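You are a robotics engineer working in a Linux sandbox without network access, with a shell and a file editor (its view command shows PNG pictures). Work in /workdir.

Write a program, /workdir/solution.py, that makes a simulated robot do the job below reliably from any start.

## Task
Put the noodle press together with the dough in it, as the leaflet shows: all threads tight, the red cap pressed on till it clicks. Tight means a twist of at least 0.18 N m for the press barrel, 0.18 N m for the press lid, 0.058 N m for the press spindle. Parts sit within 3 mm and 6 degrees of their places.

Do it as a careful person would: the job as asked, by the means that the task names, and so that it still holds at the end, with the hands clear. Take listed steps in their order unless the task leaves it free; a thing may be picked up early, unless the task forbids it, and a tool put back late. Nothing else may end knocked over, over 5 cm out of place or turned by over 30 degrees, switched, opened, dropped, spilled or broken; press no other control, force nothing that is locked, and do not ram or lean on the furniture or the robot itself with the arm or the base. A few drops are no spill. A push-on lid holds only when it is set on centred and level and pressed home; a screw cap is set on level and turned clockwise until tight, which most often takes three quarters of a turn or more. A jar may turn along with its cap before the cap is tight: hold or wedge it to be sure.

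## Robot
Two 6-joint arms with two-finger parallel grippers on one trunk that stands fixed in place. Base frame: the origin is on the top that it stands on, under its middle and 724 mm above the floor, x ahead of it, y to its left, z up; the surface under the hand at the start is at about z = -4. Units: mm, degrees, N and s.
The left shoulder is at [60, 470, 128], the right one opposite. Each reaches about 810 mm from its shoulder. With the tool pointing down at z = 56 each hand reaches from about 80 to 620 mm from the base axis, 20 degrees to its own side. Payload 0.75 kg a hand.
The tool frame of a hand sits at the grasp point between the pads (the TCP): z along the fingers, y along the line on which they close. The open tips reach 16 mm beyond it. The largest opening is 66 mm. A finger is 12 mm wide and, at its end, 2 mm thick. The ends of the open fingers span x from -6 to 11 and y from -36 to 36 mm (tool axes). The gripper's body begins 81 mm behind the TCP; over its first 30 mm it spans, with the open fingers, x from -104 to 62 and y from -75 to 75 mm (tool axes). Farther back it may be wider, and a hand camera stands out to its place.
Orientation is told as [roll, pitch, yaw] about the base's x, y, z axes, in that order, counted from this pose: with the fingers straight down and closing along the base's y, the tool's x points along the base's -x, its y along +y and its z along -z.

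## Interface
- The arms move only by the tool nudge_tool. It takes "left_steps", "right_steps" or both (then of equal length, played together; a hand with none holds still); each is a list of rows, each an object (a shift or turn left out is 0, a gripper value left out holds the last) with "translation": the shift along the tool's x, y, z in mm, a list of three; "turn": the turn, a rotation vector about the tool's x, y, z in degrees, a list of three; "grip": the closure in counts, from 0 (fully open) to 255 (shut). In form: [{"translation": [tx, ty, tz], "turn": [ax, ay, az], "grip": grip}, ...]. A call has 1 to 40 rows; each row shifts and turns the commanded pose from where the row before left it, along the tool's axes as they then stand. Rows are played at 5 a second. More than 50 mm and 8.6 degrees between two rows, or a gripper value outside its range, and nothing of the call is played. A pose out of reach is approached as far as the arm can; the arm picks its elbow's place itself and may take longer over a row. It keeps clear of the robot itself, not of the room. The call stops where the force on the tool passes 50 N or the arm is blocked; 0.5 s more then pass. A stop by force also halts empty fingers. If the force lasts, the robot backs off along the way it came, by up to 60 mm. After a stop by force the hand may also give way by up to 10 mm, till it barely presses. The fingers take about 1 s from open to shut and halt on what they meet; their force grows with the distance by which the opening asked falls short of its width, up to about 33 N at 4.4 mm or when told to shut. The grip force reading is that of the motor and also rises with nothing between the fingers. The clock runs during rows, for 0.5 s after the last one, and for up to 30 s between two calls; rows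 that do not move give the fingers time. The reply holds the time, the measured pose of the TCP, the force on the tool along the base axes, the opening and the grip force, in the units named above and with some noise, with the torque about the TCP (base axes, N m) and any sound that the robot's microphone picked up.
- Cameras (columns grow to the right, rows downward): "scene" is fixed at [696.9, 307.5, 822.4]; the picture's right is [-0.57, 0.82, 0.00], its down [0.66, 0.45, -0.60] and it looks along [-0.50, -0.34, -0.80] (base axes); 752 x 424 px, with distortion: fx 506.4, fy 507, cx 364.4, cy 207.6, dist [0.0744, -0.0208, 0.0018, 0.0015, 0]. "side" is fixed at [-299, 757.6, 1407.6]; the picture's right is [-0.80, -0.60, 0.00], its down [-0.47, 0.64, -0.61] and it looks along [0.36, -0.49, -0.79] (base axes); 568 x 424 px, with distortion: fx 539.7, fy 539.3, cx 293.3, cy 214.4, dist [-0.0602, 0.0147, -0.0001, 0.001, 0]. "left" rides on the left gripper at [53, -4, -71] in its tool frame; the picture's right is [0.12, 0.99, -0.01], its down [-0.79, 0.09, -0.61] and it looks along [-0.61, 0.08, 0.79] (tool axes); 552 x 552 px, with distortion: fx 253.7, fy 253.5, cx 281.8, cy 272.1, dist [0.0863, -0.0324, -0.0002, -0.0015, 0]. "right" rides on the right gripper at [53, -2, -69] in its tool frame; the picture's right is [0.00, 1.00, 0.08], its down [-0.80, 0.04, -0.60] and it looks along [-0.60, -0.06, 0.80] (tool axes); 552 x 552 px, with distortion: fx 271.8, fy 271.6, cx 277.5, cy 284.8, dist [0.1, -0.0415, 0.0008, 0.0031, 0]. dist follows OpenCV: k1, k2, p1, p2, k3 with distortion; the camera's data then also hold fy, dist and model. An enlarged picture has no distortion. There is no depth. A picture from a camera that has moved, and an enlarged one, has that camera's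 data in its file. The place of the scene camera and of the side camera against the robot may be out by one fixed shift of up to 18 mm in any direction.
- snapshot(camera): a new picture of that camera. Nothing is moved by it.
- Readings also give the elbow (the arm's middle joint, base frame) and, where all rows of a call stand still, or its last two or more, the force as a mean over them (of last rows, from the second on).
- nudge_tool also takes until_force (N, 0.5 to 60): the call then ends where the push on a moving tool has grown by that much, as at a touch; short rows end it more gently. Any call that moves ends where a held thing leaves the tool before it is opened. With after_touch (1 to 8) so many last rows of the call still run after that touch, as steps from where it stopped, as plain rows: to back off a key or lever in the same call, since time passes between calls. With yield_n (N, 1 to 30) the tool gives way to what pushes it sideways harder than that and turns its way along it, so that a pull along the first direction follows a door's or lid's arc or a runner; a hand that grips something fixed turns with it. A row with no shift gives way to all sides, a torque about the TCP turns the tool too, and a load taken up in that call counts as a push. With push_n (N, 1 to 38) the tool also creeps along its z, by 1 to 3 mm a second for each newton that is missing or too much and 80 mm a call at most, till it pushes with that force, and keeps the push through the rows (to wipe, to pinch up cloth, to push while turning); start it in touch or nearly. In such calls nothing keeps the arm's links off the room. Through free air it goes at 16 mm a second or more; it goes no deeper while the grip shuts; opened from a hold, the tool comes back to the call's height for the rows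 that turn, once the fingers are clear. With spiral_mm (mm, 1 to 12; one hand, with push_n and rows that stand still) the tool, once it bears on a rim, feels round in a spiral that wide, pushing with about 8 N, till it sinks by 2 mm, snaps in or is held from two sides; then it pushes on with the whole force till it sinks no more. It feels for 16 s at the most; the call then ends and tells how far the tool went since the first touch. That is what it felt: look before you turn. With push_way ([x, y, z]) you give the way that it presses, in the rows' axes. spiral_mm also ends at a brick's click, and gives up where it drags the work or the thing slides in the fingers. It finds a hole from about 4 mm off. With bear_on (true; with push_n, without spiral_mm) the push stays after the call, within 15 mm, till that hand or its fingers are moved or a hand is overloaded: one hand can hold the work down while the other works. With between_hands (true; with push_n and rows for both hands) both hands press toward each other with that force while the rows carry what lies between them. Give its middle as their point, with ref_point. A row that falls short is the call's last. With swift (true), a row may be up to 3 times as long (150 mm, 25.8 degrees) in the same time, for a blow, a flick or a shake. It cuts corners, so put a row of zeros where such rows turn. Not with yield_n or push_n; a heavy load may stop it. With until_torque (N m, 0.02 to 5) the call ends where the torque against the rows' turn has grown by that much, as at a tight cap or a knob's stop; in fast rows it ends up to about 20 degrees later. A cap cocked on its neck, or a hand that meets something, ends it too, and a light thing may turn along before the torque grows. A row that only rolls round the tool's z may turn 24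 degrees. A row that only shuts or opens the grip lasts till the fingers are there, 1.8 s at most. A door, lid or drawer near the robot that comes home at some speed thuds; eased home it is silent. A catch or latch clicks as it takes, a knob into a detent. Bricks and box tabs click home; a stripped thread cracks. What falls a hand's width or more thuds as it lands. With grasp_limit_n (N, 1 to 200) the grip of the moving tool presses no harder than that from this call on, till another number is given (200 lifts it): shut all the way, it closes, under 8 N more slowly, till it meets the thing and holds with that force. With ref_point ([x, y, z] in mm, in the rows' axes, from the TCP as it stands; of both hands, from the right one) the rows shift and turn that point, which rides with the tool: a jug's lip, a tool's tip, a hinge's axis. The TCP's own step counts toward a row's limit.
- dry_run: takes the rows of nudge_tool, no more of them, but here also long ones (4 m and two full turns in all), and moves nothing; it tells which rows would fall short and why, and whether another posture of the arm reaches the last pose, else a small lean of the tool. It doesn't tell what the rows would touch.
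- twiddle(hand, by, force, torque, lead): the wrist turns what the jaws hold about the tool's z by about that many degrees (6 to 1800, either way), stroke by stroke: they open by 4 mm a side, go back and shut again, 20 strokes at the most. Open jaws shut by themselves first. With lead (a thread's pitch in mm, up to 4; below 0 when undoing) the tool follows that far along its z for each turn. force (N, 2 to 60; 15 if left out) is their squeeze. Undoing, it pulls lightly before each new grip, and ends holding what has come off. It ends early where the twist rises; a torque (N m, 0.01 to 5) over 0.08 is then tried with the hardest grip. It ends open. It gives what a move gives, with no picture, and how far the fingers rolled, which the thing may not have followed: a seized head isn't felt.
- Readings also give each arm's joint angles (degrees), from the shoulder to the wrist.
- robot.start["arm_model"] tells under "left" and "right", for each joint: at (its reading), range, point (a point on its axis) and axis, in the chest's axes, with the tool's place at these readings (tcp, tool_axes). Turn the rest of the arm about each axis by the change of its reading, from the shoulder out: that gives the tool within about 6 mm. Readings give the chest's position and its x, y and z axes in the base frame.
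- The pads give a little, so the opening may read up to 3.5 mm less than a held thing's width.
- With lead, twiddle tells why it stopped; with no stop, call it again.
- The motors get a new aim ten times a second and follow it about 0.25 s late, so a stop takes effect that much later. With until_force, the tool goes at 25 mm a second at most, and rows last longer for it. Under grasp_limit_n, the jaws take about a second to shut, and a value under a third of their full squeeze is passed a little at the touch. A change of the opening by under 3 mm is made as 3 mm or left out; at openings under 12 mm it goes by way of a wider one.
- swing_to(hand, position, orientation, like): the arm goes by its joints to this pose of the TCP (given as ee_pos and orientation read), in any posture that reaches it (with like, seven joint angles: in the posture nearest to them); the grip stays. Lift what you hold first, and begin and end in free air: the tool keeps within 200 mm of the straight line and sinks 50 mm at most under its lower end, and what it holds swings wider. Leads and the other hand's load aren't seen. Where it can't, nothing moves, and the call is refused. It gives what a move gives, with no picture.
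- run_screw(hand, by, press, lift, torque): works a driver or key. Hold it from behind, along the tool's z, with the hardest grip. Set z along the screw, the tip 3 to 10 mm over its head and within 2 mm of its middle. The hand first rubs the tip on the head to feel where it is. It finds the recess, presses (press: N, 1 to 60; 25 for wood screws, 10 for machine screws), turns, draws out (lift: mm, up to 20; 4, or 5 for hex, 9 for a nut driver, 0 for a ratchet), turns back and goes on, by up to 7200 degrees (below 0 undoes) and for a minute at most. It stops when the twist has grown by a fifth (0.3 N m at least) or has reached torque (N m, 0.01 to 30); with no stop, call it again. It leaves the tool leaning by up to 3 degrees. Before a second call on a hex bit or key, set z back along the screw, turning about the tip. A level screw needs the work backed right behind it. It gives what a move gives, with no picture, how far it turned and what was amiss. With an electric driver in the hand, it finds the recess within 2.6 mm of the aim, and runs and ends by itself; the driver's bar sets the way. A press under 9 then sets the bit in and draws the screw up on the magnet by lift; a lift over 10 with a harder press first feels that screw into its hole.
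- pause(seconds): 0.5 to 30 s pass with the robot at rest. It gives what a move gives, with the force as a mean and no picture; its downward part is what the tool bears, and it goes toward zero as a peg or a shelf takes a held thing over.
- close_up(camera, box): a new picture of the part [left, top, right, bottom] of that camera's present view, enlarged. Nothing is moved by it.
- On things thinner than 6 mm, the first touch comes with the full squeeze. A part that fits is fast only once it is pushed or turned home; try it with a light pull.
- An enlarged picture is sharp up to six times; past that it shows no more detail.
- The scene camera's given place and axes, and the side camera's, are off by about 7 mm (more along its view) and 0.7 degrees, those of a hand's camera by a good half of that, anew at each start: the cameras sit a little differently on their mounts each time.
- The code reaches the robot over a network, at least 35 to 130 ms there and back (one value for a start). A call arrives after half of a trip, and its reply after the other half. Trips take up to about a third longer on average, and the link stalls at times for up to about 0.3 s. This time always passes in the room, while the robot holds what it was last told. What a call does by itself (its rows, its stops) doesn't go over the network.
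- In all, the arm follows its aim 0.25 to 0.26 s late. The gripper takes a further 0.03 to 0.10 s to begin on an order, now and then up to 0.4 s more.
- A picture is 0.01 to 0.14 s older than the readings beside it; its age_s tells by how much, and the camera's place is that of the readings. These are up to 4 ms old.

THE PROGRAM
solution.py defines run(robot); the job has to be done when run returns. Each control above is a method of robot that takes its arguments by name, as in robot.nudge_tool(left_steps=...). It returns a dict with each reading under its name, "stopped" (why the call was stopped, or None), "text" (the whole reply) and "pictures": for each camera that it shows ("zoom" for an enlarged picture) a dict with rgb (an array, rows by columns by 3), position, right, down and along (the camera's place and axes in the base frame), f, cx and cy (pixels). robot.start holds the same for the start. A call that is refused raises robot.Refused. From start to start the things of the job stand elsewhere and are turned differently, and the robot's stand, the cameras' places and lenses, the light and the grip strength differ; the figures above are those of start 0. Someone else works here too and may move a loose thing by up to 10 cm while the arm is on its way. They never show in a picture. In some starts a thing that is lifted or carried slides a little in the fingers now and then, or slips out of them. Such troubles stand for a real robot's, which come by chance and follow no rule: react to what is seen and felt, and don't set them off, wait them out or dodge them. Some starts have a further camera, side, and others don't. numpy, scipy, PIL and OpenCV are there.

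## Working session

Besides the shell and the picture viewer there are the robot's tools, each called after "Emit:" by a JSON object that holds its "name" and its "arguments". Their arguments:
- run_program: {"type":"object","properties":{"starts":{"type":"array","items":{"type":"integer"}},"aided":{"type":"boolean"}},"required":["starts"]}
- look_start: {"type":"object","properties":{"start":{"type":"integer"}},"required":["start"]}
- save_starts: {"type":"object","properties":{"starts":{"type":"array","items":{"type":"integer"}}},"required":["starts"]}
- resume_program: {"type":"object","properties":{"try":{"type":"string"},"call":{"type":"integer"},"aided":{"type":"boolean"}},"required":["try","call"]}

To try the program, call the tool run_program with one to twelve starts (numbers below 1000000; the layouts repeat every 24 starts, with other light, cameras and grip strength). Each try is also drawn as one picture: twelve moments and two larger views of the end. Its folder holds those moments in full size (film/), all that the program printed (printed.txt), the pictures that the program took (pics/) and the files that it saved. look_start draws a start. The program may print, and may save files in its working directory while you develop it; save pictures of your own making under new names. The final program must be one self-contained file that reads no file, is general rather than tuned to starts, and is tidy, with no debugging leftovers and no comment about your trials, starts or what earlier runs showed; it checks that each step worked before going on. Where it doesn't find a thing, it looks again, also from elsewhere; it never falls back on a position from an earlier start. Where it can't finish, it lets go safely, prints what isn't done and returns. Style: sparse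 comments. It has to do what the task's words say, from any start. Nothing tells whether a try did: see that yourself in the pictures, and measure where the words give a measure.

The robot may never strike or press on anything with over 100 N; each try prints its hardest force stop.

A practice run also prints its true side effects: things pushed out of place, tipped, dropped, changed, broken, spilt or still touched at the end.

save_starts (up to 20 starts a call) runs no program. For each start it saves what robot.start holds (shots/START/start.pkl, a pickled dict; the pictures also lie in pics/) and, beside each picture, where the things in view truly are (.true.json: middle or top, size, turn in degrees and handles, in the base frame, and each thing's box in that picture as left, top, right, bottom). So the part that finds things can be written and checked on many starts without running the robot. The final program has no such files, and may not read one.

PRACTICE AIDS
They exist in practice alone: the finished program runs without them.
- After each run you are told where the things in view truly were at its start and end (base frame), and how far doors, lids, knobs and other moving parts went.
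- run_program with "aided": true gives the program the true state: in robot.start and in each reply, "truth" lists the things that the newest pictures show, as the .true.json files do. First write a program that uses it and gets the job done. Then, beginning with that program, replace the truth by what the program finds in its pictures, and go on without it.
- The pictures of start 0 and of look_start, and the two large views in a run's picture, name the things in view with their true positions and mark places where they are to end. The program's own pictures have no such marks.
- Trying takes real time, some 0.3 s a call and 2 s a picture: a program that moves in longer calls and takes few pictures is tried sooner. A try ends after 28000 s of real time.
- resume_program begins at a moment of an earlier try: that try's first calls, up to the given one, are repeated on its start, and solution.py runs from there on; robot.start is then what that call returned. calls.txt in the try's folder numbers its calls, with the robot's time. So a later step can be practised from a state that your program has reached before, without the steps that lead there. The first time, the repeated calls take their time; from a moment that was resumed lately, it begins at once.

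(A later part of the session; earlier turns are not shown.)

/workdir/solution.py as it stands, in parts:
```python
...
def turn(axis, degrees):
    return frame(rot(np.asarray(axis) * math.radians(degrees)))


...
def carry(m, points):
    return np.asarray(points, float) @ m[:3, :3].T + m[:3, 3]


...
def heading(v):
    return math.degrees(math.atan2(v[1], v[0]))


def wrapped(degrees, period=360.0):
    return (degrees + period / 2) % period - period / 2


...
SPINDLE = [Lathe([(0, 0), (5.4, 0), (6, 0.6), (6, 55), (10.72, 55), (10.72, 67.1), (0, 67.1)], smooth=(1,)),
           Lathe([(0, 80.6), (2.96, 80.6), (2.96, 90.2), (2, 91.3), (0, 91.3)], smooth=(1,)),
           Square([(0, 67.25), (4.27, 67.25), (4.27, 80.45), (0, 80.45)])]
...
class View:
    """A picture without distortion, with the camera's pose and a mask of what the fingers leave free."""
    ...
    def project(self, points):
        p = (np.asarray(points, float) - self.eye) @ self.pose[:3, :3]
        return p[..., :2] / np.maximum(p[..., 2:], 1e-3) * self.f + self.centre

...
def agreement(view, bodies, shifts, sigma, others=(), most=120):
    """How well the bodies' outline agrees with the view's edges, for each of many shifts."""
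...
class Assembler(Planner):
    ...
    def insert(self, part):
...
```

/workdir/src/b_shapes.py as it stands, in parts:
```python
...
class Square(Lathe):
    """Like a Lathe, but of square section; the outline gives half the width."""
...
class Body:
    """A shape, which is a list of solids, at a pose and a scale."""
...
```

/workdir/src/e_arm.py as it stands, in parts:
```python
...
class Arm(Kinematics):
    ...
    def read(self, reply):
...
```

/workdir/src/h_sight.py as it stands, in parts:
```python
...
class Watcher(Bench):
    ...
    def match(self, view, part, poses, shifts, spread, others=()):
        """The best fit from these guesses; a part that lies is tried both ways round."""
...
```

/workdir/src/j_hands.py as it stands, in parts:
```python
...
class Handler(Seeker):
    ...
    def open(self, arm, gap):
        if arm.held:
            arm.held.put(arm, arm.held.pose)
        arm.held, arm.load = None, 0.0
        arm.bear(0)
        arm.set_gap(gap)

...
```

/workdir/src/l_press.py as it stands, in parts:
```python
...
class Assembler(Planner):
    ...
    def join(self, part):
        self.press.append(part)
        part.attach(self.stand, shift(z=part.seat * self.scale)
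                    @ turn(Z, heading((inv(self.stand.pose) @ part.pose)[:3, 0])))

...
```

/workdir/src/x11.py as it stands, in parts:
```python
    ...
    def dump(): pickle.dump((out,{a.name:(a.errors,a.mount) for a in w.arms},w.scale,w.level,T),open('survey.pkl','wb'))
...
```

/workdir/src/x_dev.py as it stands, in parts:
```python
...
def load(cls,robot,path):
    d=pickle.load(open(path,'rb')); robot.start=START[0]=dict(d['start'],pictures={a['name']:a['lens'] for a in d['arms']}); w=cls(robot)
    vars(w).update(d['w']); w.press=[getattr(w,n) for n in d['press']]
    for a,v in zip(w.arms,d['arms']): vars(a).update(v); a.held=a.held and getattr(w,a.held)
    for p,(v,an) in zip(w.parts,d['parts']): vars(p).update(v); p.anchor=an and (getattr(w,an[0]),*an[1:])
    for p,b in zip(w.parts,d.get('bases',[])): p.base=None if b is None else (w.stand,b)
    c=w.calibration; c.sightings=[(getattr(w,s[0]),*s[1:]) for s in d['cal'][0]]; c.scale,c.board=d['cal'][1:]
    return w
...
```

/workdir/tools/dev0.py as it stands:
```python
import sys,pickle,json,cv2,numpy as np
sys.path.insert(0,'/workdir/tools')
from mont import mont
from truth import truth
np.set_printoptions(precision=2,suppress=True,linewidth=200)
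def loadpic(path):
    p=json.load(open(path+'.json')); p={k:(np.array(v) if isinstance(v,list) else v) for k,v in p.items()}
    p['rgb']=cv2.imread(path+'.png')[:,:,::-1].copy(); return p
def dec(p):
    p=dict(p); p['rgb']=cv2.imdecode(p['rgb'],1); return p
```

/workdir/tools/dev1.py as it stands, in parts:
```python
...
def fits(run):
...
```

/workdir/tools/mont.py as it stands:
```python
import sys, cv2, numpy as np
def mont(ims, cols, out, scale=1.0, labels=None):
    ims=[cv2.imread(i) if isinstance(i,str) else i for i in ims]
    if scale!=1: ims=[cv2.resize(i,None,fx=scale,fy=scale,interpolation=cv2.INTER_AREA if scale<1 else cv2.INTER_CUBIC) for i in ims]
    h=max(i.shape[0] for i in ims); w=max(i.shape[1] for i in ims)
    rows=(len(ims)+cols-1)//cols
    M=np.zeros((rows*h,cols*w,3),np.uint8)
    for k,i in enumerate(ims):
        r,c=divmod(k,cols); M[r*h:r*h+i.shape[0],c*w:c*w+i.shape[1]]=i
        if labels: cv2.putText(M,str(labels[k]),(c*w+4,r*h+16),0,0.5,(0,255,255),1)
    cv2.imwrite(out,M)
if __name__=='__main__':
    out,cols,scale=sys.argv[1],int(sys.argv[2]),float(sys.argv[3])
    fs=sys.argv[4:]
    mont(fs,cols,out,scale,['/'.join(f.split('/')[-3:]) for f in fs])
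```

```bash
cd /workdir && cat > tools/sup.py <<'E'
import re,glob,collections,numpy as np,sys
S=collections.defaultdict(list)
for f in sorted(glob.glob('/workdir/runs/03[02489]_*/log.txt')+glob.glob('/workdir/runs/04*_*/log.txt')):
    stack=[];cur=None;fits=[];job=''
    for l in open(f):
        m=re.match(r'\[(\d+)\]( +)(.*)',l)
        if not m: continue
        d=len(m[2]); t=m[3].split()
        if not t: continue
        if t[0]=='fit' and not t[1].startswith('s='): job=t[1]
        if t[0] in('take','offer','seated','regrip','set_down','look_on_press','orbit','slide_stand','move'): ctx=t[0]
        if t[0] in('locate','locate_press'): cur=(ctx,t[2] if t[0]=='locate' else 'press@'+job); fits=[]
        if t[0]=='fit' and t[1].startswith('s='): fits.append((float(t[1][2:]),int(t[2][2:])))
        if t[0]=='->' and t[1] in('locate','locate_press'):
            S[cur].append((max(fits) if cur[1]!='spindle' else fits[-1],t[2],f.split('/')[3][:3]+'_'+f.split('/')[3][9:]+'@'+m[1])); fits=[]
        if t[0]=='held' and fits: S[('held '+ctx,job if ctx=='offer' else '')].append((max(fits),t[1],f.split('/')[3][:3]+'_'+f.split('/')[3][9:]+'@'+m[1])); fits=[]
for k,v in sorted(S.items()):
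    s=np.array([x[0][0] for x in v]); v.sort()
    print('%-12s %-14s n=%3d med %.2f mincount %3d'%(*k,len(v),np.median(s),min(x[0][1] for x in v)),' '.join(f'{x[0][0]:.2f}{"" if x[1]=="True" else "F"}' for x in v[:7]),v[0][2])
E
python tools/sup.py; for d in runs/03[89]_*; do grep -A4 "locate right handle 8" $d/log.txt | grep "fit s" | cut -c1-100; done
```

```text
held offer   barrel         n=110 med 0.80 mincount 530 0.72 0.72 0.73 0.74 0.74 0.75 0.76 030_114@189
held offer   cap            n= 83 med 0.79 mincount  74 0.71 0.71 0.71 0.72 0.72 0.72 0.72 034_124@563
held offer   die            n= 88 med 0.85 mincount 239 0.76 0.78 0.78 0.79 0.79 0.80 0.80 032_121@171
held offer   dough          n=102 med 0.89 mincount 145 0.78 0.78 0.81 0.82 0.83 0.83 0.83 039_138@269
held offer   handle         n= 84 med 0.85 mincount 237 0.77 0.77 0.79 0.80 0.80 0.80 0.81 030_114@590
held offer   lid            n= 85 med 0.77 mincount 378 0.66 0.68 0.68 0.69 0.70 0.70 0.72 030_110@329
held offer   piston         n= 82 med 0.77 mincount 275 0.63 0.66 0.68 0.68 0.68 0.69 0.71 030_114@381
held offer   spindle        n= 87 med 0.76 mincount 218 0.70 0.70 0.70 0.71 0.71 0.71 0.71 030_114@504
held set_down                n=217 med 0.84 mincount  75 0.24F 0.26F 0.65 0.71 0.71 0.71 0.72 038_134@140
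held take                   n=563 med 0.81 mincount  75 0.19F 0.62 0.65 0.65 0.65 0.67 0.67 030_114@471
look_on_press barrel         n= 11 med 0.78 mincount 644 0.31F 0.72 0.75 0.75 0.76 0.78 0.82 039_140@432
look_on_press press@barrel   n= 12 med 0.79 mincount 481 0.16F 0.55 0.59 0.61 0.75 0.79 0.79 039_140@430
offer        press@barrel   n=110 med 0.77 mincount 431 0.59 0.64 0.64 0.64 0.65 0.67 0.67 030_110@157
offer        press@cap      n= 83 med 0.75 mincount 658 0.65 0.66 0.66 0.67 0.67 0.67 0.70 030_114@612
offer        press@die      n= 88 med 0.74 mincount 472 0.65 0.66 0.66 0.68 0.68 0.68 0.69 030_114@158
offer        press@dough    n=102 med 0.79 mincount 623 0.67 0.68 0.69 0.69 0.69 0.71 0.72 030_114@273
offer        press@handle   n= 84 med 0.74 mincount 408 0.61 0.63 0.63 0.65 0.67 0.67 0.67 030_110@475
offer        press@lid      n= 85 med 0.77 mincount 442 0.65 0.65 0.66 0.67 0.67 0.70 0.70 030_110@323
offer        press@piston   n= 82 med 0.79 mincount 578 0.68 0.69 0.70 0.71 0.72 0.73 0.73 030_110@301
offer        press@spindle  n= 87 med 0.78 mincount 748 0.66 0.67 0.69 0.70 0.70 0.71 0.71 030_110@399
orbit        die            n= 54 med 0.85 mincount 187 0.71 0.71 0.72 0.74 0.76 0.76 0.76 034_118@39
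orbit        lid            n= 62 med 0.80 mincount 319 0.70 0.70 0.71 0.71 0.72 0.72 0.73 030_110@54
orbit        piston         n= 76 med 0.73 mincount 232 0.53 0.58 0.60 0.61 0.62 0.62 0.63 032_121@27
orbit        stand          n=290 med 0.75 mincount 592 0.64 0.65 0.66 0.66 0.66 0.66 0.66 030_107@25
regrip       barrel         n=238 med 0.80 mincount 655 0.72 0.72 0.72 0.73 0.73 0.73 0.73 030_114@218
regrip       lid            n=152 med 0.76 mincount 464 0.67 0.67 0.67 0.67 0.68 0.68 0.69 030_110@336
regrip       spindle        n=203 med 0.71 mincount 245 0.63 0.64 0.64 0.64 0.66 0.66 0.66 030_110@441
seated       barrel         n= 48 med 0.80 mincount 729 0.68 0.71 0.72 0.72 0.73 0.73 0.74 030_114@240
seated       cap            n= 61 med 0.83 mincount 106 0.75 0.76 0.77 0.77 0.77 0.78 0.78 032_121@662
seated       die            n= 40 med 0.82 mincount 270 0.69 0.73 0.74 0.76 0.76 0.77 0.77 030_110@143
seated       dough          n=102 med 0.94 mincount  72 0.90 0.90 0.90 0.90 0.90 0.90 0.90 039_144@213
seated       handle         n= 40 med 0.84 mincount 250 0.80 0.81 0.82 0.82 0.82 0.82 0.82 030_114@596
seated       lid            n= 40 med 0.79 mincount 516 0.67 0.70 0.70 0.71 0.73 0.75 0.75 030_114@461
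seated       piston         n= 40 med 0.87 mincount 281 0.80 0.82 0.82 0.82 0.84 0.84 0.84 030_114@387
seated       press@barrel   n= 48 med 0.79 mincount 457 0.69 0.70 0.70 0.73 0.73 0.74 0.74 034_126@237
seated       press@cap      n= 61 med 0.76 mincount 737 0.68 0.68 0.70 0.71 0.72 0.72 0.72 030_114@638
seated       press@die      n= 40 med 0.74 mincount 657 0.65 0.65 0.67 0.69 0.70 0.70 0.70 030_110@142
seated       press@dough    n=102 med 0.79 mincount 1075 0.69 0.71 0.72 0.73 0.73 0.73 0.73 030_114@287
seated       press@handle   n= 40 med 0.74 mincount 703 0.64 0.66 0.68 0.68 0.68 0.69 0.70 030_110@484
seated       press@lid      n= 40 med 0.78 mincount 451 0.66 0.70 0.70 0.71 0.72 0.72 0.73 030_114@460
seated       press@piston   n= 40 med 0.80 mincount 960 0.71 0.73 0.74 0.74 0.75 0.75 0.76 030_114@386
seated       press@spindle  n= 40 med 0.78 mincount 824 0.69 0.71 0.71 0.72 0.73 0.73 0.74 030_114@569
seated       spindle        n= 40 med 0.66 mincount 266 0.59 0.60 0.60 0.61 0.61 0.62 0.62 032_120@510
set_down     barrel         n= 65 med 0.79 mincount 284 0.34F 0.62 0.63 0.66 0.66 0.68 0.68 039_139@80
set_down     cap            n= 24 med 0.83 mincount  78 0.68 0.69 0.76 0.76 0.77 0.78 0.79 030_112@187
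set_down     die            n= 33 med 0.89 mincount 240 0.82 0.84 0.84 0.85 0.85 0.85 0.86 030_108@153
set_down     dough          n= 50 med 0.90 mincount 167 0.78 0.80 0.82 0.83 0.83 0.83 0.84 032_115@119
set_down     lid            n= 10 med 0.78 mincount 500 0.72 0.77 0.77 0.77 0.78 0.78 0.79 030_110@103
set_down     piston         n= 33 med 0.78 mincount 363 0.72 0.72 0.72 0.74 0.74 0.74 0.75 032_116@306
slide_stand  press@die      n= 39 med 0.74 mincount 723 0.65 0.67 0.68 0.69 0.70 0.70 0.71 030_114@114
slide_stand  stand          n= 43 med 0.74 mincount 631 0.66 0.67 0.67 0.68 0.69 0.70 0.71 030_114@100
take         barrel         n=156 med 0.77 mincount 219 0.05F 0.06F 0.11F 0.13F 0.15F 0.17F 0.18F 034_126@82
take         cap            n= 75 med 0.81 mincount  88 0.52 0.52 0.55 0.68 0.70 0.71 0.73 030_109@201
take         die            n= 97 med 0.89 mincount  44 0.02F 0.07F 0.09F 0.11F 0.49 0.67 0.79 034_128@159
take         dough          n=111 med 0.91 mincount  65 0.32F 0.69 0.79 0.80 0.80 0.81 0.83 032_115@102
take         handle         n= 75 med 0.83 mincount 253 0.70 0.74 0.75 0.75 0.77 0.77 0.78 030_110@463
take         lid            n= 62 med 0.80 mincount 176 0.04F 0.12F 0.41F 0.69 0.72 0.72 0.74 030_113@299
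take         piston         n= 87 med 0.76 mincount  77 0.01F 0.01F 0.02F 0.03F 0.08F 0.42F 0.43F 032_121@347
take         spindle        n= 46 med 0.66 mincount 195 0.56 0.57 0.58 0.59 0.61 0.62 0.62 030_114@465
[502]    fit s=0.83 n=275 [ 0.25 -0.48 -1.08 -0.22  0.34 -0.18] <[242.4 -61.9 218.6] z[0.3 0.2] h-15
[502]    fit s=0.83 n=275 [ 0.    0.   -0.   -6.87  3.98  0.  ] <[242.4 -61.9 218.6] z[0.3 0.2] h-15
[539]    fit s=0.82 n=303 [ 0.46 -0.27 -0.17 -0.45  0.72 -0.1 ] <[ 249.7 -116.1  217.1] z[0.7 0.4] h
[539]    fit s=0.82 n=303 [-0.   -0.   -0.    3.95 -6.86  0.  ] <[ 249.7 -116.1  217.1] z[0.8 0.5] h
[641]    fit s=0.82 n=311 [-0.51  0.16  0.26 -0.07  0.13 -0.01] <[285.1 -98.2 213.4] z[0.1 0.1] h-42
[641]    fit s=0.81 n=311 [ 0.   -0.   -0.02 -6.81  3.88 -0.  ] <[285.2 -98.2 213.4] z[ 0.  -0.1] h-
[646]    fit s=0.85 n=300 [-0.38 -0.02 -0.2  -0.43  0.12 -0.  ] <[ 351.2 -122.6  212.2] z[0.1 0.4] h
[646]    fit s=0.84 n=316 [-0.02 -0.02  0.02  6.32 -3.68 -0.01] <[ 351.1 -122.7  212.2] z[0.4 1. ] h
[522]    fit s=0.85 n=314 [0.29 0.09 0.06 0.29 0.13 0.2 ] <[ 342.5 -115.1  221.1] z[ 0.1 -0.3] h-109
[522]    fit s=0.85 n=313 [ 0.   -0.    0.    3.98  6.87  0.  ] <[ 342.5 -115.1  221.1] z[ 0.1 -0.3]
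[514]    fit s=0.85 n=274 [-0.53 -0.02 -0.16  0.1   0.65  0.  ] <[269.6 -96.9 226.8] z[ 0.7 -0.1] h-
[514]    fit s=0.85 n=275 [ 0.   -0.01 -0.01 -0.03  7.9  -0.  ] <[269.7 -96.9 226.8] z[ 0.6 -0.1] h-
[561]    fit s=0.64 n=254 [  0.98  -2.5  -10.17  -1.23  -0.78  -4.02] <[ 381.7 -164.3  230.3] z[-0.7
[561]    fit s=0.84 n=251 [ 0.54 -0.74 -2.55 -1.94 -5.99 -0.04] <[ 382.1 -167.8  227.7] z[ 0.2 -0.8]
[577]    fit s=0.84 n=313 [-0.11  0.01 -0.5   0.26 -0.17 -0.05] <[246.2 -89.2 215.4] z[-0.2 -0.3] h-
[577]    fit s=0.84 n=313 [ 0.    0.   -0.   -6.88  3.97 -0.  ] <[246.2 -89.2 215.4] z[-0.2 -0.3] h-
[702]    fit s=0.81 n=303 [ 3.39  0.71 -9.09  0.37 -0.07 -4.54] <[263.1 -82.7 222.2] z[-0.1 -0.4] h-
[702]    fit s=0.81 n=299 [ 0.01  0.   -0.02 -6.78  3.93  0.  ] <[263.1 -82.7 222.2] z[-0.2 -0.5] h-
[504]    fit s=0.84 n=276 [-0.66  0.44  0.59  0.78  0.28 -0.34] <[ 384.7 -151.8  220.4] z[ 0.3 -0.8]
[504]    fit s=0.83 n=276 [-0.01  0.01  0.04 -6.86  3.98 -0.  ] <[ 384.7 -151.8  220.4] z[ 0.3 -0.8]
[880]    fit s=0.84 n=309 [-0.26 -0.63 -2.36  0.    0.75  1.22] <[220.1 -97.9 215.5] z[0.7 0. ] h-87
[880]    fit s=0.84 n=309 [-0.   -0.   -0.01 -0.01  7.96  0.  ] <[220.1 -97.9 215.5] z[0.7 0. ] h-87
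[683]    fit s=0.85 n=298 [-0.29  0.52 -0.13 -0.28  0.06  0.04] <[225.9 -69.9 219.5] z[0.1 0.3] h150
[683]    fit s=0.85 n=298 [ 0.    0.   -0.   -6.88  3.97  0.  ] <[225.9 -69.9 219.5] z[0.  0.2] h150
[510]    fit s=0.85 n=259 [-0.36  0.08 -0.01 -0.01  0.63 -0.09] <[ 298.8 -109.   229.2] z[0.6 0. ] h
[510]    fit s=0.85 n=259 [-0.    0.    0.01 -6.89  3.98  0.  ] <[ 298.8 -109.   229.2] z[ 0.6 -0. ]
[573]    fit s=0.86 n=272 [ 0.59 -0.47 -0.56  0.31 -0.21 -0.01] <[ 362.6 -143.   218.6] z[-0.2 -0.3]
[573]    fit s=0.86 n=272 [ 0.    0.    0.   -6.83  3.94  0.  ] <[ 362.6 -143.   218.6] z[-0.3 -0.4]
[443]    fit s=0.87 n=271 [  0.03  -4.43 -10.35   0.3    0.31   3.23] <[ 394.1 -149.1  219.6] z[ 0.3
[443]    fit s=0.87 n=271 [-0.   -0.01 -0.02  3.97 -6.88  0.  ] <[ 394.1 -149.1  219.6] z[ 0.4 -0.3]
[557]    fit s=0.85 n=301 [-0.36 -0.01  0.39 -0.06  0.06  0.  ] <[ 403.2 -176.   218.7] z[0.1 0.1] h
[557]    fit s=0.85 n=315 [ 0.01  0.02  0.01 -6.63  3.8   0.01] <[ 403.2 -175.9  218.7] z[-0.1 -0.2]
```

```bash
cd /workdir && cat tools/lg.sh; bash tools/lg.sh 039_144 412 446 'xxx' | cut -c1-170; 
```

```text
#!/bin/bash
# lg.sh RUN_START from to [grep -v pattern]
awk -F'[][]' -v a=$2 -v b=$3 '$2>=a && $2<=b' /workdir/runs/${1/_/_start}/log.txt | grep -v "${4:-XXXX}" | sed 's/ (the readings.*//; s/; the commanded.*//; s/\] \+/] /; s/  */ /g' | uniq | cut -c1-${W:-150}
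[412] twist q5 120.8 lag 0.94 z 222.3 [3.6, 2.0, 7.0] 0.38 777.1 1320
[412] let_go right 36.45
[414] gap (36.45) <[ 393.1 -150. 222.6] z[-0.2 -0.1] h102> F[-0.47, -0.91, -1.36] M[-0.04, -0.06, 0.03] gap 36.3 0.0N
[415] glide miss [0.57 0.82 1.61] <[ 392.7 -150.7 282.2] z[-0.3 -0.2] h101> F[-9.8, -8.9, -8.3] M[-0.01, -0.06, -0.01] gap 36.3 0.2N
[415] seated spindle
[415] locate_press right 10
[416] fit s=0.76 n=965 [ 0.24 -0.32 0.1 0.23 -0.03 0. ] <[ 394. -148.8 145.9] z[-0. -0.2] h-89>
[416] -> locate_press True
[416] locate right spindle 8
[417] fit s=0.61 n=325 [ 0.37 0.02 -0.43 0.27 0.02 -1.52] <[ 394. -149.4 155.2] z[ 0. -0.3] h105>
[417] fit s=0.62 n=322 [-0.01 0.09 0.07 0.11 0.01 -1.18] <[ 394. -149.2 155.3] z[ 0. -0.4] h104>
[417] -> locate True
[417] -> seated True
[417] SEAT spindle [ 0.06 -0.59 -1.81] across 0.06 along 1.91 tilt 0.4
[418] TT spindle off [0. 0.] tilt 0 dz -0.6 stand [397.0, -145.0, 42.0] -34.0
[418] SAVED spindle call 418 real 1329
[418] fit handle
[418] take right handle (3.50,20.80,0,0,3.00)
[419] gap (35.51) <[ 392.7 -150.7 282.2] z[-0.3 -0.2] h101> F[-9.67, -9.05, -8.37] M[-0.06, -0.05, -0.01] gap 36.3 0.1N
[420] locate right handle 12
[421] fit s=0.78 n=296 [ 0.03 2.14 4.09 1.88 14.63 0.29] <[ 337.4 -278.3 14.8] z[14.5 -1.8] h83>
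[421] fit s=0.78 n=298 [-0.02 0.01 0.01 0.08 8.62 -0.01] <[ 337.3 -278.3 14.8] z[15.1 -1.9] h83>
[421] -> locate True
[422] locate right handle 12
[423] fit s=0.81 n=283 [-0.37 0.28 0.27 0.18 0.43 -0.01] <[ 337.8 -278. 15.1] z[15.5 -2.1] h83>
[423] fit s=0.81 n=283 [-0.01 0. 0. 0.03 -7.72 -0. ] <[ 337.8 -278. 15.1] z[15.8 -2.1] h83>
[423] -> locate True
[424] glide miss [ 0.03 0.03 -0.16] <[ 342.4 -281.7 44.9] z[-15.4 2.1] h83> F[0.4, 0.7, 3.7] M[-0.11, 0.06, -0.02] gap 36.3 0.0N
[425] glide miss [-0.33 -0.55 -1.01] <[ 342.7 -281.1 33.7] z[-15.4 2.2] h83> F[0.4, 1.4, 3.0] M[-0.15, 0.06, -0.03] gap 36.3 0.0N
[425] settle True 1 [-0.33 -0.55 -1.01 -0.11 0.38 -0.11]
[426] gap (0,200) <[ 341.1 -281.8 32.4] z[-16.1 2.1] h83> F[-2.17, 0.04, 1.99] M[-0.03, -0.15, -0.08] gap 19.2 33.5N
[427] TRUE handle [344.0, -275.0, 44.0] 83.0 15 
[427] glide miss [0.01 0.38 1.59] <[ 341.2 -282.2 55.8] z[-16.4 2. ] h83> F[-0.6, -0.9, -5.8] M[0.15, -0.08, 0.05] gap 19.2 33.1N
[428] fit s=0.88 n=245 [ 0.52 0.41 -0.8 -1.3 0.63 0.08] <[ 337.5 -277.5 39.4] z[14.6 -2.5] h83>
[428] held True <[ 3.9 0.5 16.8] z[-0.7 -1.7] h0>
[428] insert handle
[428] offer 115 0.50
[429] TRUE handle [403.0, -163.0, 267.0] 109.0 1 
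[430] fit s=0.89 n=246 [-0.06 -0.03 0.12 -0.19 -0.05 -0.01] <[ 399.3 -166.4 263.9] z[-0.2 -0. ] h109>
[430] held True <[ 3.8 0.5 17. ] z[-0.7 -1.9] h0>
[430] locate_press right 10
[431] fit s=0.72 n=637 [-0.23 -0.7 0.16 0.26 0.01 -0.85] <[ 393.7 -149.2 157.3] z[ 0. -0.3] h103>
[431] -> locate_press True
[432] TRUE handle [397.0, -146.0, 260.0] 104.0 1 
[432] glide miss [ 0.34 -0.31 -0.71] <[ 394.3 -152.9 273.5] z[-1.6 -0.8] h104> F[-5.6, -5.8, -3.5] M[0.02, 0.06, 0.13] gap 18.9 33.7N
[433] TRUE handle [397.0, -145.0, 248.0] 104.0 1 
[433] glide miss [-0.2 -1.06 1.29] <[ 395. -152. 262.1] z[-2. -1.2] h104> F[12.5, 11.1, 7.2] M[-0.1, 0.0, 0.05] gap 18.9 33.7N
[434] TRUE handle [397.0, -147.0, 258.0] 104.0 1 
[434] glide miss [0.25 0.45 0.44] <[ 394.4 -153.6 272. ] z[-1.6 -1. ] h104> F[-10.8, -10.5, -8.4] M[0.09, 0.01, 0.08] gap 18.9 33.0N
[435] TRUE handle [397.0, -146.0, 250.0] 104.0 1 
[435] glide miss [ 0.03 -0.44 0.2 ] <[ 394.6 -152.7 263.2] z[-1.7 -1. ] h104> F[11.7, 11.6, 6.9] M[-0.06, 0.0, -0.02] gap 18.9 33.3N
[435] settle True 3 [ 0.04 -0.45 0.19 -0.07 -0.04 -0.21]
[435] locate_press right 2
[436] fit s=0.75 n=627 [ 0.18 -0.74 -0.14 0.25 -0.01 -0.64] <[ 393.9 -149. 157.2] z[-0. -0.3] h103>
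[436] -> locate_press True
[437] fit s=0.89 n=245 [ 0.08 0.04 -0.11 -0.08 0.07 -0. ] <[ 393.7 -149.1 246.1] z[-0.1 -0.1] h104>
[437] held True <[ 3.9 0.5 16.9] z[-0.7 -1.9] h0>
[437] -> offer 120.19
[438] TRUE handle [396.0, -146.0, 234.0] 104.0 2 
[438] glide miss [ 0.7 0.26 -11.85] <[ 393.7 -153.5 246.8] z[-0.2 0.1] h104> F[3.8, 3.6, 5.7] M[-0.02, 0.05, 0.08] gap 18.9 32.8N
[438] let_go right 35.51
[440] TRUE handle [397.0, -145.0, 224.0] 107.0 0 
[440] gap (35.51) <[ 393.7 -153.1 246.8] z[-0.2 0.3] h104> F[2.71, 2.82, 0.78] M[-0.01, -0.08, 0.08] gap 35.0 0.0N
[441] glide miss [0.46 0.48 0.18] <[ 393.3 -153.8 282.1] z[-0.1 0.6] h104> F[-10.5, -9.6, -9.4] M[0.02, -0.1, -0.02] gap 35.0 0.0N
[441] seated handle
[441] locate_press right 10
[442] fit s=0.70 n=746 [ 0.14 0.01 -0.25 0.18 -0.03 0.18] <[ 394.1 -149.1 156.9] z[-0. -0.2] h103>
[442] -> locate_press True
[442] locate right handle 8
[443] fit s=0.87 n=271 [ 0.03 -4.43 -10.35 0.3 0.31 3.23] <[ 394.1 -149.1 219.6] z[ 0.3 -0.3] h107>
[443] fit s=0.87 n=271 [-0. -0.01 -0.02 3.97 -6.88 0. ] <[ 394.1 -149.1 219.6] z[ 0.4 -0.3] h107>
[443] -> locate True
[443] -> seated True
[443] SEAT handle [ 0.06 0.19 -0.13] across 0.23 along 0.05 tilt 0.5
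[444] TT handle off [0. 1.] tilt 0 dz -0.6 stand [397.0, -146.0, 42.0] -34.0
[444] SAVED handle call 444 real 1386
[444] fit cap
[444] take right cap (4,20,0,0,3.00)
[445] gap (34.76) <[ 393.3 -153.8 282.1] z[-0.1 0.6] h104> F[-11.23, -9.64, -9.09] M[0.02, -0.11, -0.03] gap 35.0 0.1N
```

```bash
cd /workdir && cat > tools/hy.py <<'E'
import re,glob,numpy as np
w=lambda a:(a+45)%90-45
for f in sorted(glob.glob('/workdir/runs/0[234]*_*/log.txt')):
    L=open(f).read().split('\n')
    ks=[k for k,l in enumerate(L) if 'insert handle' in l]
    for k in ks:
        try:
            sp=[float(re.search(r'\] (\S+) \d+',l.split('TRUE')[1])[1]) for l in L[:k] if 'TRUE spindle' in l][-1]
            e=next(j for j in range(k,len(L)) if '-> offer' in L[j])
            h0=[float(re.search(r'\] (\S+) \d+',l.split('TRUE')[1])[1]) for l in L[:e] if 'TRUE handle' in l][-1]
            z=next(j for j in range(e,len(L)) if 'SEAT' in L[j] or 'TT' in L[j])
            h1=[float(re.search(r'\] (\S+) \d+',l.split('TRUE')[1])[1]) for l in L[:z] if 'TRUE handle' in l][-1]
            g=next(l for l in L[e:] if 'glide miss' in l)
            s0=max(j for j in range(k) if 'seated spindle' in L[j])
            est=[float(re.search(r'h(\S+)>',l)[1]) for l in L[s0:s0+8] if 'fit s' in l][-1]
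            est2=[float(re.search(r'h(\S+)>',L[j+1])[1]) for j in range(k,e) if 'locate_press right' in L[j] and 'fit s' in L[j+1]]
            print(f.split('/')[3],'est err %.0f then %s'%(w(est-sp),[int(w(x-sp)) for x in est2]),'handle before %.0f after %.0f'%(w(h0-sp),w(h1-sp)),re.search(r'miss (\[.*?\])',g)[1])
        except Exception as x: print(f,repr(x)[:50])
E
python tools/hy.py | grep -v Error | tail -62; grep -n "SPINDLE\|HANDLE" -A3 src/c_parts.py; grep -n "class Square" -A32 src/b_shapes.py
```

```text
027_start75 est err 4 then [8, 10, 10] handle before 9 after -3 [  0.76  -0.39 -13.42]
027_start77 est err -11 then [-12, -12] handle before -11 after -10 [-0.15  0.07 -1.52]
027_start78 est err 4 then [3, 3] handle before 3 after 2 [ 0.29 -0.26 -2.32]
027_start79 est err 2 then [4, 4] handle before 3 after 2 [ 0.29 -0.39 -7.28]
027_start80 est err -6 then [-6, -7, -7] handle before -5 after -5 [ 0.63 -0.35 -1.83]
027_start81 est err 5 then [6, 7] handle before 6 after -1 [ -0.12   0.48 -13.04]
027_start82 est err -3 then [1, 3] handle before 1 after 1 [ 0.07 -0.2  -1.44]
028_start83 est err 5 then [5, 5] handle before 4 after 0 [  0.84   0.52 -10.79]
028_start84 est err 1 then [1, 0, -1] handle before 3 after 2 [ 0.41 -0.41 -5.47]
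028_start85 est err -5 then [-5, -5] handle before -5 after -6 [ 0.25 -0.37 -2.08]
028_start86 est err -4 then [-4, -1] handle before -3 after -3 [-0.15 -0.8  -2.95]
028_start89 est err -4 then [-4, -3] handle before -4 after -4 [ 0.15 -0.47 -2.01]
028_start90 est err 3 then [3, 5] handle before 3 after -3 [ 0.77  1.17 -9.21]
028_start91 est err 1 then [0, -1] handle before 0 after 0 [ 0.05  0.1  -4.76]
029_start100 est err -5 then [-5, -5] handle before -4 after -4 [ 0.02 -0.24 -1.93]
029_start101 est err -2 then [-2, -2] handle before -1 after 0 [ 0.17 -0.15 -1.59]
029_start104 est err -7 then [-7, -7] handle before -7 after -7 [ 0.66 -0.22 -2.33]
029_start106 est err -2 then [-2, -2] handle before -2 after -1 [  0.57   1.04 -11.37]
029_start93 est err -2 then [-2, -2] handle before -2 after -2 [ 0.35 -0.27 -2.16]
029_start95 est err 2 then [2, 2, 2] handle before 2 after 2 [-0.04 -0.29 -1.34]
029_start98 est err -1 then [-1, -1] handle before -2 after -2 [-0.23  0.26 -1.15]
030_start107 est err -5 then [-5, -3] handle before -6 after -5 [ 1.4  -0.65 -2.78]
030_start108 est err -6 then [-6, -6] handle before -4 after -4 [ 0.25  0.27 -1.26]
030_start109 est err 4 then [4, 3] handle before 4 after -2 [ 0.3  -0.32 -8.94]
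030_start110 est err -6 then [-7, -6] handle before -5 after -5 [-0.01 -0.04 -1.7 ]
030_start111 est err 3 then [3, 3] handle before 3 after 3 [ 0.01  0.26 -1.71]
030_start112 est err -4 then [-3, -4] handle before -3 after -3 [ 0.16  0.18 -2.03]
030_start113 est err -3 then [-3, -3] handle before -3 after 0 [  0.62   0.79 -15.93]
030_start114 est err -1 then [-1, -1] handle before -2 after -2 [ 0.8  -0.61 -1.5 ]
032_start115 est err -1 then [-1, -3] handle before 0 after -1 [ 0.67 -0.03 -1.76]
032_start116 est err -3 then [-2, -4] handle before -2 after -2 [ 0.22 -0.19 -2.25]
032_start117 est err -3 then [-3, -3] handle before -3 after -3 [-0.02  0.03 -1.82]
032_start118 est err -5 then [-5, -7] handle before -6 after -5 [ 0.68 -0.82 -4.52]
032_start119 est err 4 then [4, 3] handle before 3 after 3 [ 0.62 -0.62 -2.55]
032_start120 est err -8 then [-8, -10] handle before -8 after -6 [ 0.3  -0.23 -8.91]
032_start121 est err -4 then [-4, -6] handle before -4 after -4 [ 0.2  -0.08 -1.78]
032_start122 est err 3 then [3, 3] handle before 2 after 2 [-0.12 -0.07 -2.08]
034_start118 est err 3 then [3, 2] handle before 2 after 2 [-0.25 -0.65 -2.72]
034_start123 est err -2 then [-4, -5] handle before -2 after -2 [ 0.07 -0.31 -2.13]
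034_start124 est err 2 then [2, 2] handle before 2 after 2 [ 0.12  0.09 -1.6 ]
034_start125 est err -5 then [-5, -5] handle before -4 after -4 [-0.01 -0.18 -1.52]
034_start126 est err 3 then [3, 5] handle before 4 after 4 [-0.01 -0.22 -2.79]
034_start127 est err 0 then [0, 0] handle before 1 after 1 [ 0.29 -0.07 -1.49]
034_start128 est err -4 then [-4, -4] handle before -3 after -4 [  0.49   0.35 -11.65]
034_start129 est err -1 then [-1, -1, -1] handle before 0 after 0 [ 0.38  0.17 -1.84]
038_start131 est err 3 then [3, 4] handle before 2 after 2 [ 0.49 -0.28 -2.5 ]
038_start132 est err -6 then [-6, -5, -5] handle before -3 after -3 [-0.31 -0.08 -1.57]
038_start133 est err -1 then [-1, -1] handle before -1 after -1 [ 0.44  0.09 -1.62]
038_start134 est err -8 then [-8, -8] handle before -6 after -6 [ 0.01  0.04 -1.71]
038_start135 est err -4 then [-4, 0] handle before -4 after -4 [ 0.04  0.06 -1.58]
038_start136 est err 3 then [3, 3, 3] handle before 2 after 2 [-0.21 -0.26 -1.87]
038_start137 est err 1 then [1, 1] handle before 2 after -2 [  0.56   0.55 -15.97]
038_start148 est err -1 then [-1, -1, -2] handle before -1 after 0 [-0.23 -0.07 -2.02]
038_start148 est err -1 then [-1, -2] handle before -1 after 0 [-0.23 -0.07 -2.02]
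039_start138 est err 5 then [5, 5] handle before 4 after 0 [  0.66   0.3  -11.07]
039_start139 est err 2 then [2, 3] handle before 2 after 2 [ 0.47 -0.3  -1.99]
039_start140 est err -6 then [-6, -2] handle before -5 after -4 [-0.46  0.14 -4.01]
039_start141 est err -2 then [-2, -2] handle before -2 after -1 [ 0.27 -0.25 -1.84]
039_start142 est err -5 then [-5, -5] handle before -6 after -6 [ 1.31 -0.13 -2.9 ]
039_start143 est err 2 then [2, 2] handle before 2 after 2 [ 0.87 -0.75 -2.51]
039_start144 est err -3 then [-4, -4] handle before -3 after 0 [  0.7    0.26 -11.85]
039_start145 est err -2 then [-2, -3] handle before -2 after -2 [ 0.17  0.01 -1.32]
18:SPINDLE = [Lathe([(0, 0), (5.4, 0), (6, 0.6), (6, 55), (10.72, 55), (10.72, 67.1), (0, 67.1)], smooth=(1,)),
19-           Lathe([(0, 80.6), (2.96, 80.6), (2.96, 90.2), (2, 91.3), (0, 91.3)], smooth=(1,)),
20-           Square([(0, 67.25), (4.27, 67.25), (4.27, 80.45), (0, 80.45)])]
21:HANDLE = [Square([(5.35, -7), (10.4, -7), (10.4, 7), (5.35, 7)], shift(z=7))] + [
22-    Lathe([(0, 10.4), (4.1, 10.4), (4.1, 26), (6.7, 26), (6.7, 64), (4.8, 66), (0, 66)], shift(z=7) @ turn(Y, way))
23-    for way in (90, -90)]
24-CAP = [Lathe([(0, 0), (10.05, 0), (10.05, 10.8), (6.7, 15.05), (3.6, 16.25), (0, 16.45)], smooth=(3, 4), rough=0.2)]
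65:class Square(Lathe):
66-    """Like a Lathe, but of square section; the outline gives half the width."""
67-
68-    FACES = np.array([X, Y, -X, -Y])
69-
70-    def edges(self, eye, step):
71-        rows = []
72-        for out in self.FACES:
73-            side = np.cross(Z, out)
74-            for i in self.creases:
75-                (r, z), (nr, nz) = self.a[i], self.corner_normal[i]
76-                for u in np.linspace(-0.8, 0.8, max(3, round(2 * r / step))):
77-                    rows.append((r * (out + u * side) + z * Z, side, nr * out + nz * Z, i))
78-            for i, (a, d, n) in enumerate(zip(self.a, self.d, self.normal)):
79-                if a[0] > 0 and abs(n[0]) > 0.9:
80-                    for u in np.linspace(0.1, 0.9, max(3, round(length(d) / step))):
81-                        r, z = a + u * d
82-                        rows.append((r * (out + side) + z * Z, Z, n[0] * (out + side), i + u))
83-        return tuple(np.array(column, float) for column in zip(*rows))
84-
85-    def hides(self, points, eye):
86-        (x, y, z), (dx, dy, dz) = points.T[:, :, None], (eye - points).T[:, :, None]
87-        nr, nz = self.normal.T
88-        r, dr = np.array([x, y, -x, -y]), np.array([dx, dy, -dx, -dy])
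89-        t = ((self.normal * self.a).sum(1) - nr * r - nz * z) / (nr * dr + nz * dz + 1e-9)
90-        wide = np.maximum(abs(x + t * dx), abs(y + t * dy))
91-        return ((t > 0) & (t < 1) & self.on_outline(wide, z + t * dz)).any(axis=(0, 2))
92-
93-
94-class Fingers:
95-    """The outline of both fingers as the hand's own camera sees it, in the tool frame."""
96-
97-    CORNERS = np.array([[16.27, 18.98, -24], [8.49, 1.68, 15.09], [8.56, 0.01, 15.04],
```

```bash
cd /workdir && grep -n "def fits" -A14 tools/dev1.py; sed -n 1,12p tools/dev1.py; cat > tools/sq.py <<'E'
import re,glob,sys,pickle,cv2,numpy as np
sys.path.insert(0,'/workdir'); sys.path.insert(0,'/workdir/tools')
out=[]
for f in sorted(glob.glob('/workdir/runs/03[02489]_*/log.txt')):
    L=open(f).read().split('\n')
    ks=[k for k,l in enumerate(L) if 'SEAT spindle' in l]
    if not ks: continue
    k=ks[-1]; call=int(L[k][1:L[k].index(']')])
    sp=[float(re.search(r'\] (\S+) \d+',l.split('TRUE')[1])[1]) for l in L[:k+3] if 'TRUE spindle' in l][-1]
    fh=open(f.replace('log.txt','fits.pkl'),'rb'); got=[]
    while True:
        try: d=pickle.load(fh)
        except Exception: break
        if d['call']==call: got.append(d)
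    if got: out.append((f.split('/')[3],sp,got[0],got[-1]['bodies']))
pickle.dump(out,open('/workdir/v/sq.pkl','wb')); print(len(out))
E
python tools/sq.py; cat > /tmp/a.py <<'E'
import sys,pickle; sys.path[:0]=['/workdir','/workdir/tools']
from solution import *
from mont import mont
D=pickle.load(open('/workdir/v/sq.pkl','rb')); ims=[]
for n,sp,d,b in D[::4][:10]:
    v=View(cv2.imdecode(d['jpg'],1)[:,:,::-1],d['f'],d['c'],d['pose'])
    _,pose,s=b[0]; c=v.project(carry(pose,Z*78*s)).astype(int)
    im=cv2.resize(cv2.getRectSubPix(np.ascontiguousarray(v.rgb[:,:,::-1]),(200,200),(float(c[0]),float(c[1]))),None,fx=1.6,fy=1.6,interpolation=cv2.INTER_CUBIC); ims.append(im)
mont(ims,5,'/workdir/v/cp.png')
E
python /tmp/a.py
```

```text
76:def fits(run):
77-    import pickle
78-    f=open(f'/workdir/runs/{run}/fits.pkl','rb'); out=[]
79-    while True:
80-        try: d=pickle.load(f)
81-        except Exception: return out
82-        for k in('first','bodies','others'): d['n'+k]=[b[0] for b in d[k]]; d[k]=[Body(globals()[n],p,s) for n,p,s in d[k] if n!='?']
83-        d['view']=lambda d=d:View(cv2.imdecode(d['jpg'],1)[:,:,::-1].copy(),d['f'],d['c'],d['pose'],cv2.imdecode(d['free'],0))
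84-        out.append(d)
from dev0 import *
import glob
for f in sorted(glob.glob('/workdir/src/[a-w]_*.py')): exec(compile(open(f).read(),f,'exec'))
def mkview(p):
    R=Rotation.from_matrix(np.array([p['right'],p['down'],p['along']]).T).as_matrix()
    return View(p['rgb'],p['f'],(p['cx'],p['cy']),frame(R,p['position']))
def draw(v,bodies,k=1.0,others=(),flip=True,gamma=0.8):
    im=cv2.resize(((v.rgb[:,:,::-1]/255.)**gamma*255).astype(np.uint8),None,fx=k,fy=k,interpolation=cv2.INTER_CUBIC)
    for b in bodies:
        for u in outline(v,b,[o for o in list(bodies)+list(others) if o is not b])[1]:
            cv2.circle(im,tuple(np.rint(((u+.5)*k-.5)*16).astype(int)),14,(0,255,0),-1,cv2.LINE_AA,4)
    return im[::-1,::-1].copy() if flip else im
40
```

View /workdir/v/cp.png

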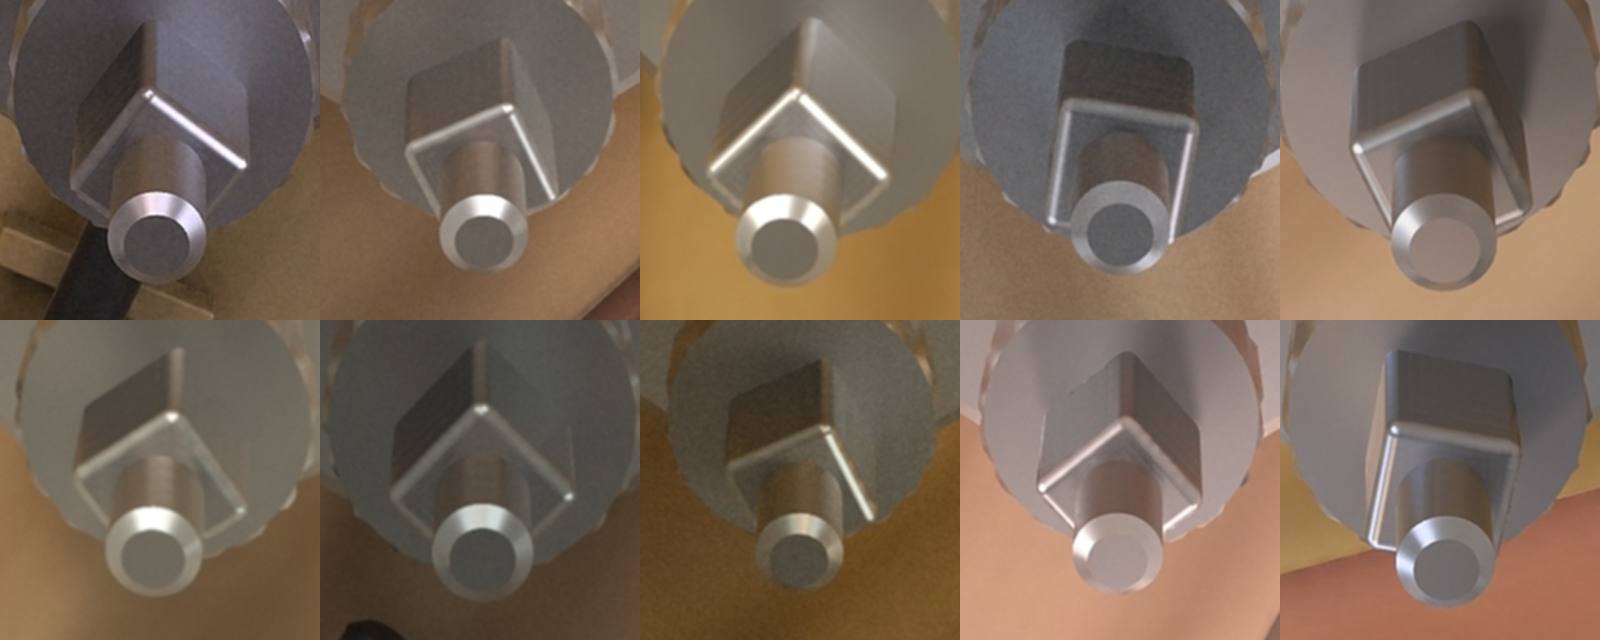

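```bash
cd /workdir && sed -n 1,64p src/b_shapes.py; grep -n "class Body" -A32 src/b_shapes.py; cat > /tmp/a.py <<'E'
import sys,pickle; sys.path[:0]=['/workdir','/workdir/tools']
from solution import *
import solution
D=pickle.load(open('/workdir/v/sq.pkl','rb')); R=collections.defaultdict(list)
for n,sp,d,b in D:
    v=View(cv2.imdecode(d['jpg'],1)[:,:,::-1].copy(),d['f'],d['c'],d['pose'],cv2.imdecode(d['free'],0))
    _,pose,s=b[0]; others=[Body(getattr(solution,k),p,s) for k,p,s in d['others']]
    err=lambda p: wrapped(heading(p[:3,0])-sp,90)
    R['now'].append(err(pose))
    for w in (4.1,4.27,4.4):
        sq=[Square([(0, 67.25), (w, 67.25), (w, 80.45), (0, 80.45)])]
        ps=[pose@turn(Z,y) for y in range(-15,16)]
        for sig in (2,3,5,8):
            m=[agreement(v,[Body(sq,p,s)],np.zeros((1,3)),sig,[Body(SPINDLE[:2],pose,s)],400)[0] for p in ps]
            R[w,sig].append(err(ps[np.argmax(m)]))
for k,e in R.items(): print(k,'mean %.1f sd %.1f max %.1f'%(np.mean(e),np.std(e),np.abs(e).max()))
E
python /tmp/a.py
```

```text
# ---------------------------------------------------------------- shapes

class Lathe:
    """A solid of revolution, given to within rough mm by an anticlockwise outline of (radius, height)."""

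    def __init__(self, outline, place=None, smooth=(), rough=0.1):
        self.a, self.rough = np.array(outline, float), rough
        self.d = np.roll(self.a, -1, axis=0) - self.a
        self.normal = unit(self.d[:, ::-1] * [1, -1])
        self.corner_normal = unit(self.normal + np.roll(self.normal, 1, axis=0))
        self.creases = [i for i, (r, _) in enumerate(self.a) if r > 0 and i not in smooth]
        self.place = np.eye(4) if place is None else place

    def edges(self, eye, step):
        """Points, tangents, outward normals and outline positions of creases and silhouettes."""
        spot, phi, normal, upright = [], [], [], []
        far, toward = math.hypot(eye[0], eye[1]), math.atan2(eye[1], eye[0])
        for i, (r, z) in enumerate(self.a):
            count = int(np.clip(2 * math.pi * r / step, 12, 120)) if r > 0 else 0
            ring = (np.arange(count) + 0.37 * i) * 2 * math.pi / max(count, 1)
            if i not in self.creases:
                facing = np.c_[far * np.cos(ring - toward) - r, 0 * ring + eye[2] - z] @ self.normal[[i - 1, i]].T
                ring = ring[facing.prod(axis=1) < 0]
            spot += [i] * len(ring)
            phi += list(ring)
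            normal += [self.corner_normal[i]] * len(ring)
            upright += [False] * len(ring)
        for i, (a, d, n) in enumerate(zip(self.a, self.d, self.normal)):
            reach = n[0] * a[0] + n[1] * (a[1] - eye[2])
            if n[0] > 0.05 and abs(reach) < n[0] * far:
                count = max(1, round(length(d) / step))
                for side in (-1, 1):
                    spot += list(i + (np.arange(count) + 0.5) / count)
                    phi += [toward + side * math.acos(reach / (n[0] * far))] * count
                    normal += [n] * count
                    upright += [True] * count
        spot, phi = np.array(spot, float), np.array(phi)
        out = np.c_[np.cos(phi), np.sin(phi), 0 * phi]
        along = spun(unit(self.d[spot.astype(int)]), out)
        tangents = np.where(np.array(upright)[:, None], along, np.cross(Z, out))
        return spun(self.outline_at(spot), out), tangents, spun(np.array(normal), out), spot

    def outline_at(self, spot):
        return self.a[spot.astype(int)] + self.d[spot.astype(int)] * (spot % 1)[:, None]

    def on_outline(self, r, z):
        r, z = r - self.a[:, 0], z - self.a[:, 1]
        along = (r * self.d[:, 0] + z * self.d[:, 1]) / (self.d ** 2).sum(1)
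        return (along >= 0) & (along <= 1) & (abs(r * self.normal[:, 0] + z * self.normal[:, 1]) < 0.01)

    def hides(self, points, eye):
        (x, y, z), (dx, dy, dz) = points.T[:, :, None], (eye - points).T[:, :, None]
        nr, nz = self.normal.T
        rest = (self.normal * self.a).sum(1) - nz * z
        a = nr ** 2 * (dx * dx + dy * dy) - (nz * dz) ** 2 + 1e-9
        b = nr ** 2 * (x * dx + y * dy) + rest * nz * dz
        root = np.sqrt(np.maximum(b * b - a * (nr ** 2 * (x * x + y * y) - rest ** 2), 0))
        t = np.array([-b - root, -b + root]) / a
        hit = (t > 0) & (t < 1) & self.on_outline(np.hypot(x + t * dx, y + t * dy), z + t * dz)
        return hit.any(axis=(0, 2))


125:class Body:
126-    """A shape, which is a list of solids, at a pose and a scale."""
127-
128-    def __init__(self, solids, pose, scale):
129-        self.solids, self.pose, self.scale = solids, pose, scale
130-
131-    def local(self, solid, points):
132-        return carry(np.linalg.inv(solid.place), carry(inv(self.pose), points) / self.scale)
133-
134-    def hides(self, points, eye):
135-        return np.any([s.hides(self.local(s, points), self.local(s, eye)) for s in self.solids], axis=0)
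136-
137-    def edges(self, eye, step):
138-        """Points and tangents of the edges that can be seen from eye."""
139-        found = []
140-        for k, solid in enumerate(self.solids):
141-            points, tangents, normals, spot = solid.edges(self.local(solid, eye), step)
142-            axes = (self.pose @ solid.place)[:3, :3].T
143-            points = carry(self.pose, carry(solid.place, points) * self.scale)
144-            found.append((points, tangents @ axes, normals @ axes, spot + 100 * k))
145-        points, tangents, normals, spot = map(np.concatenate, zip(*found))
146-        seen = ~self.hides(points + 0.08 * normals, eye)
147-        return points[seen], tangents[seen], spot[seen]
now mean -1.4 sd 3.6 max 8.4
(4.1, 2) mean -0.9 sd 4.0 max 8.5
(4.1, 3) mean -1.4 sd 3.5 max 9.5
(4.1, 5) mean -2.2 sd 3.6 max 10.5
(4.1, 8) mean -2.3 sd 4.2 max 9.5
(4.27, 2) mean -1.4 sd 3.0 max 6.5
(4.27, 3) mean -2.1 sd 3.3 max 9.4
(4.27, 5) mean -2.2 sd 3.4 max 9.5
(4.27, 8) mean -2.9 sd 4.7 max 14.6
(4.4, 2) mean -2.1 sd 2.4 max 7.5
(4.4, 3) mean -2.3 sd 2.9 max 8.4
(4.4, 5) mean -2.3 sd 3.8 max 11.5
(4.4, 8) mean -2.9 sd 4.3 max 11.6
```

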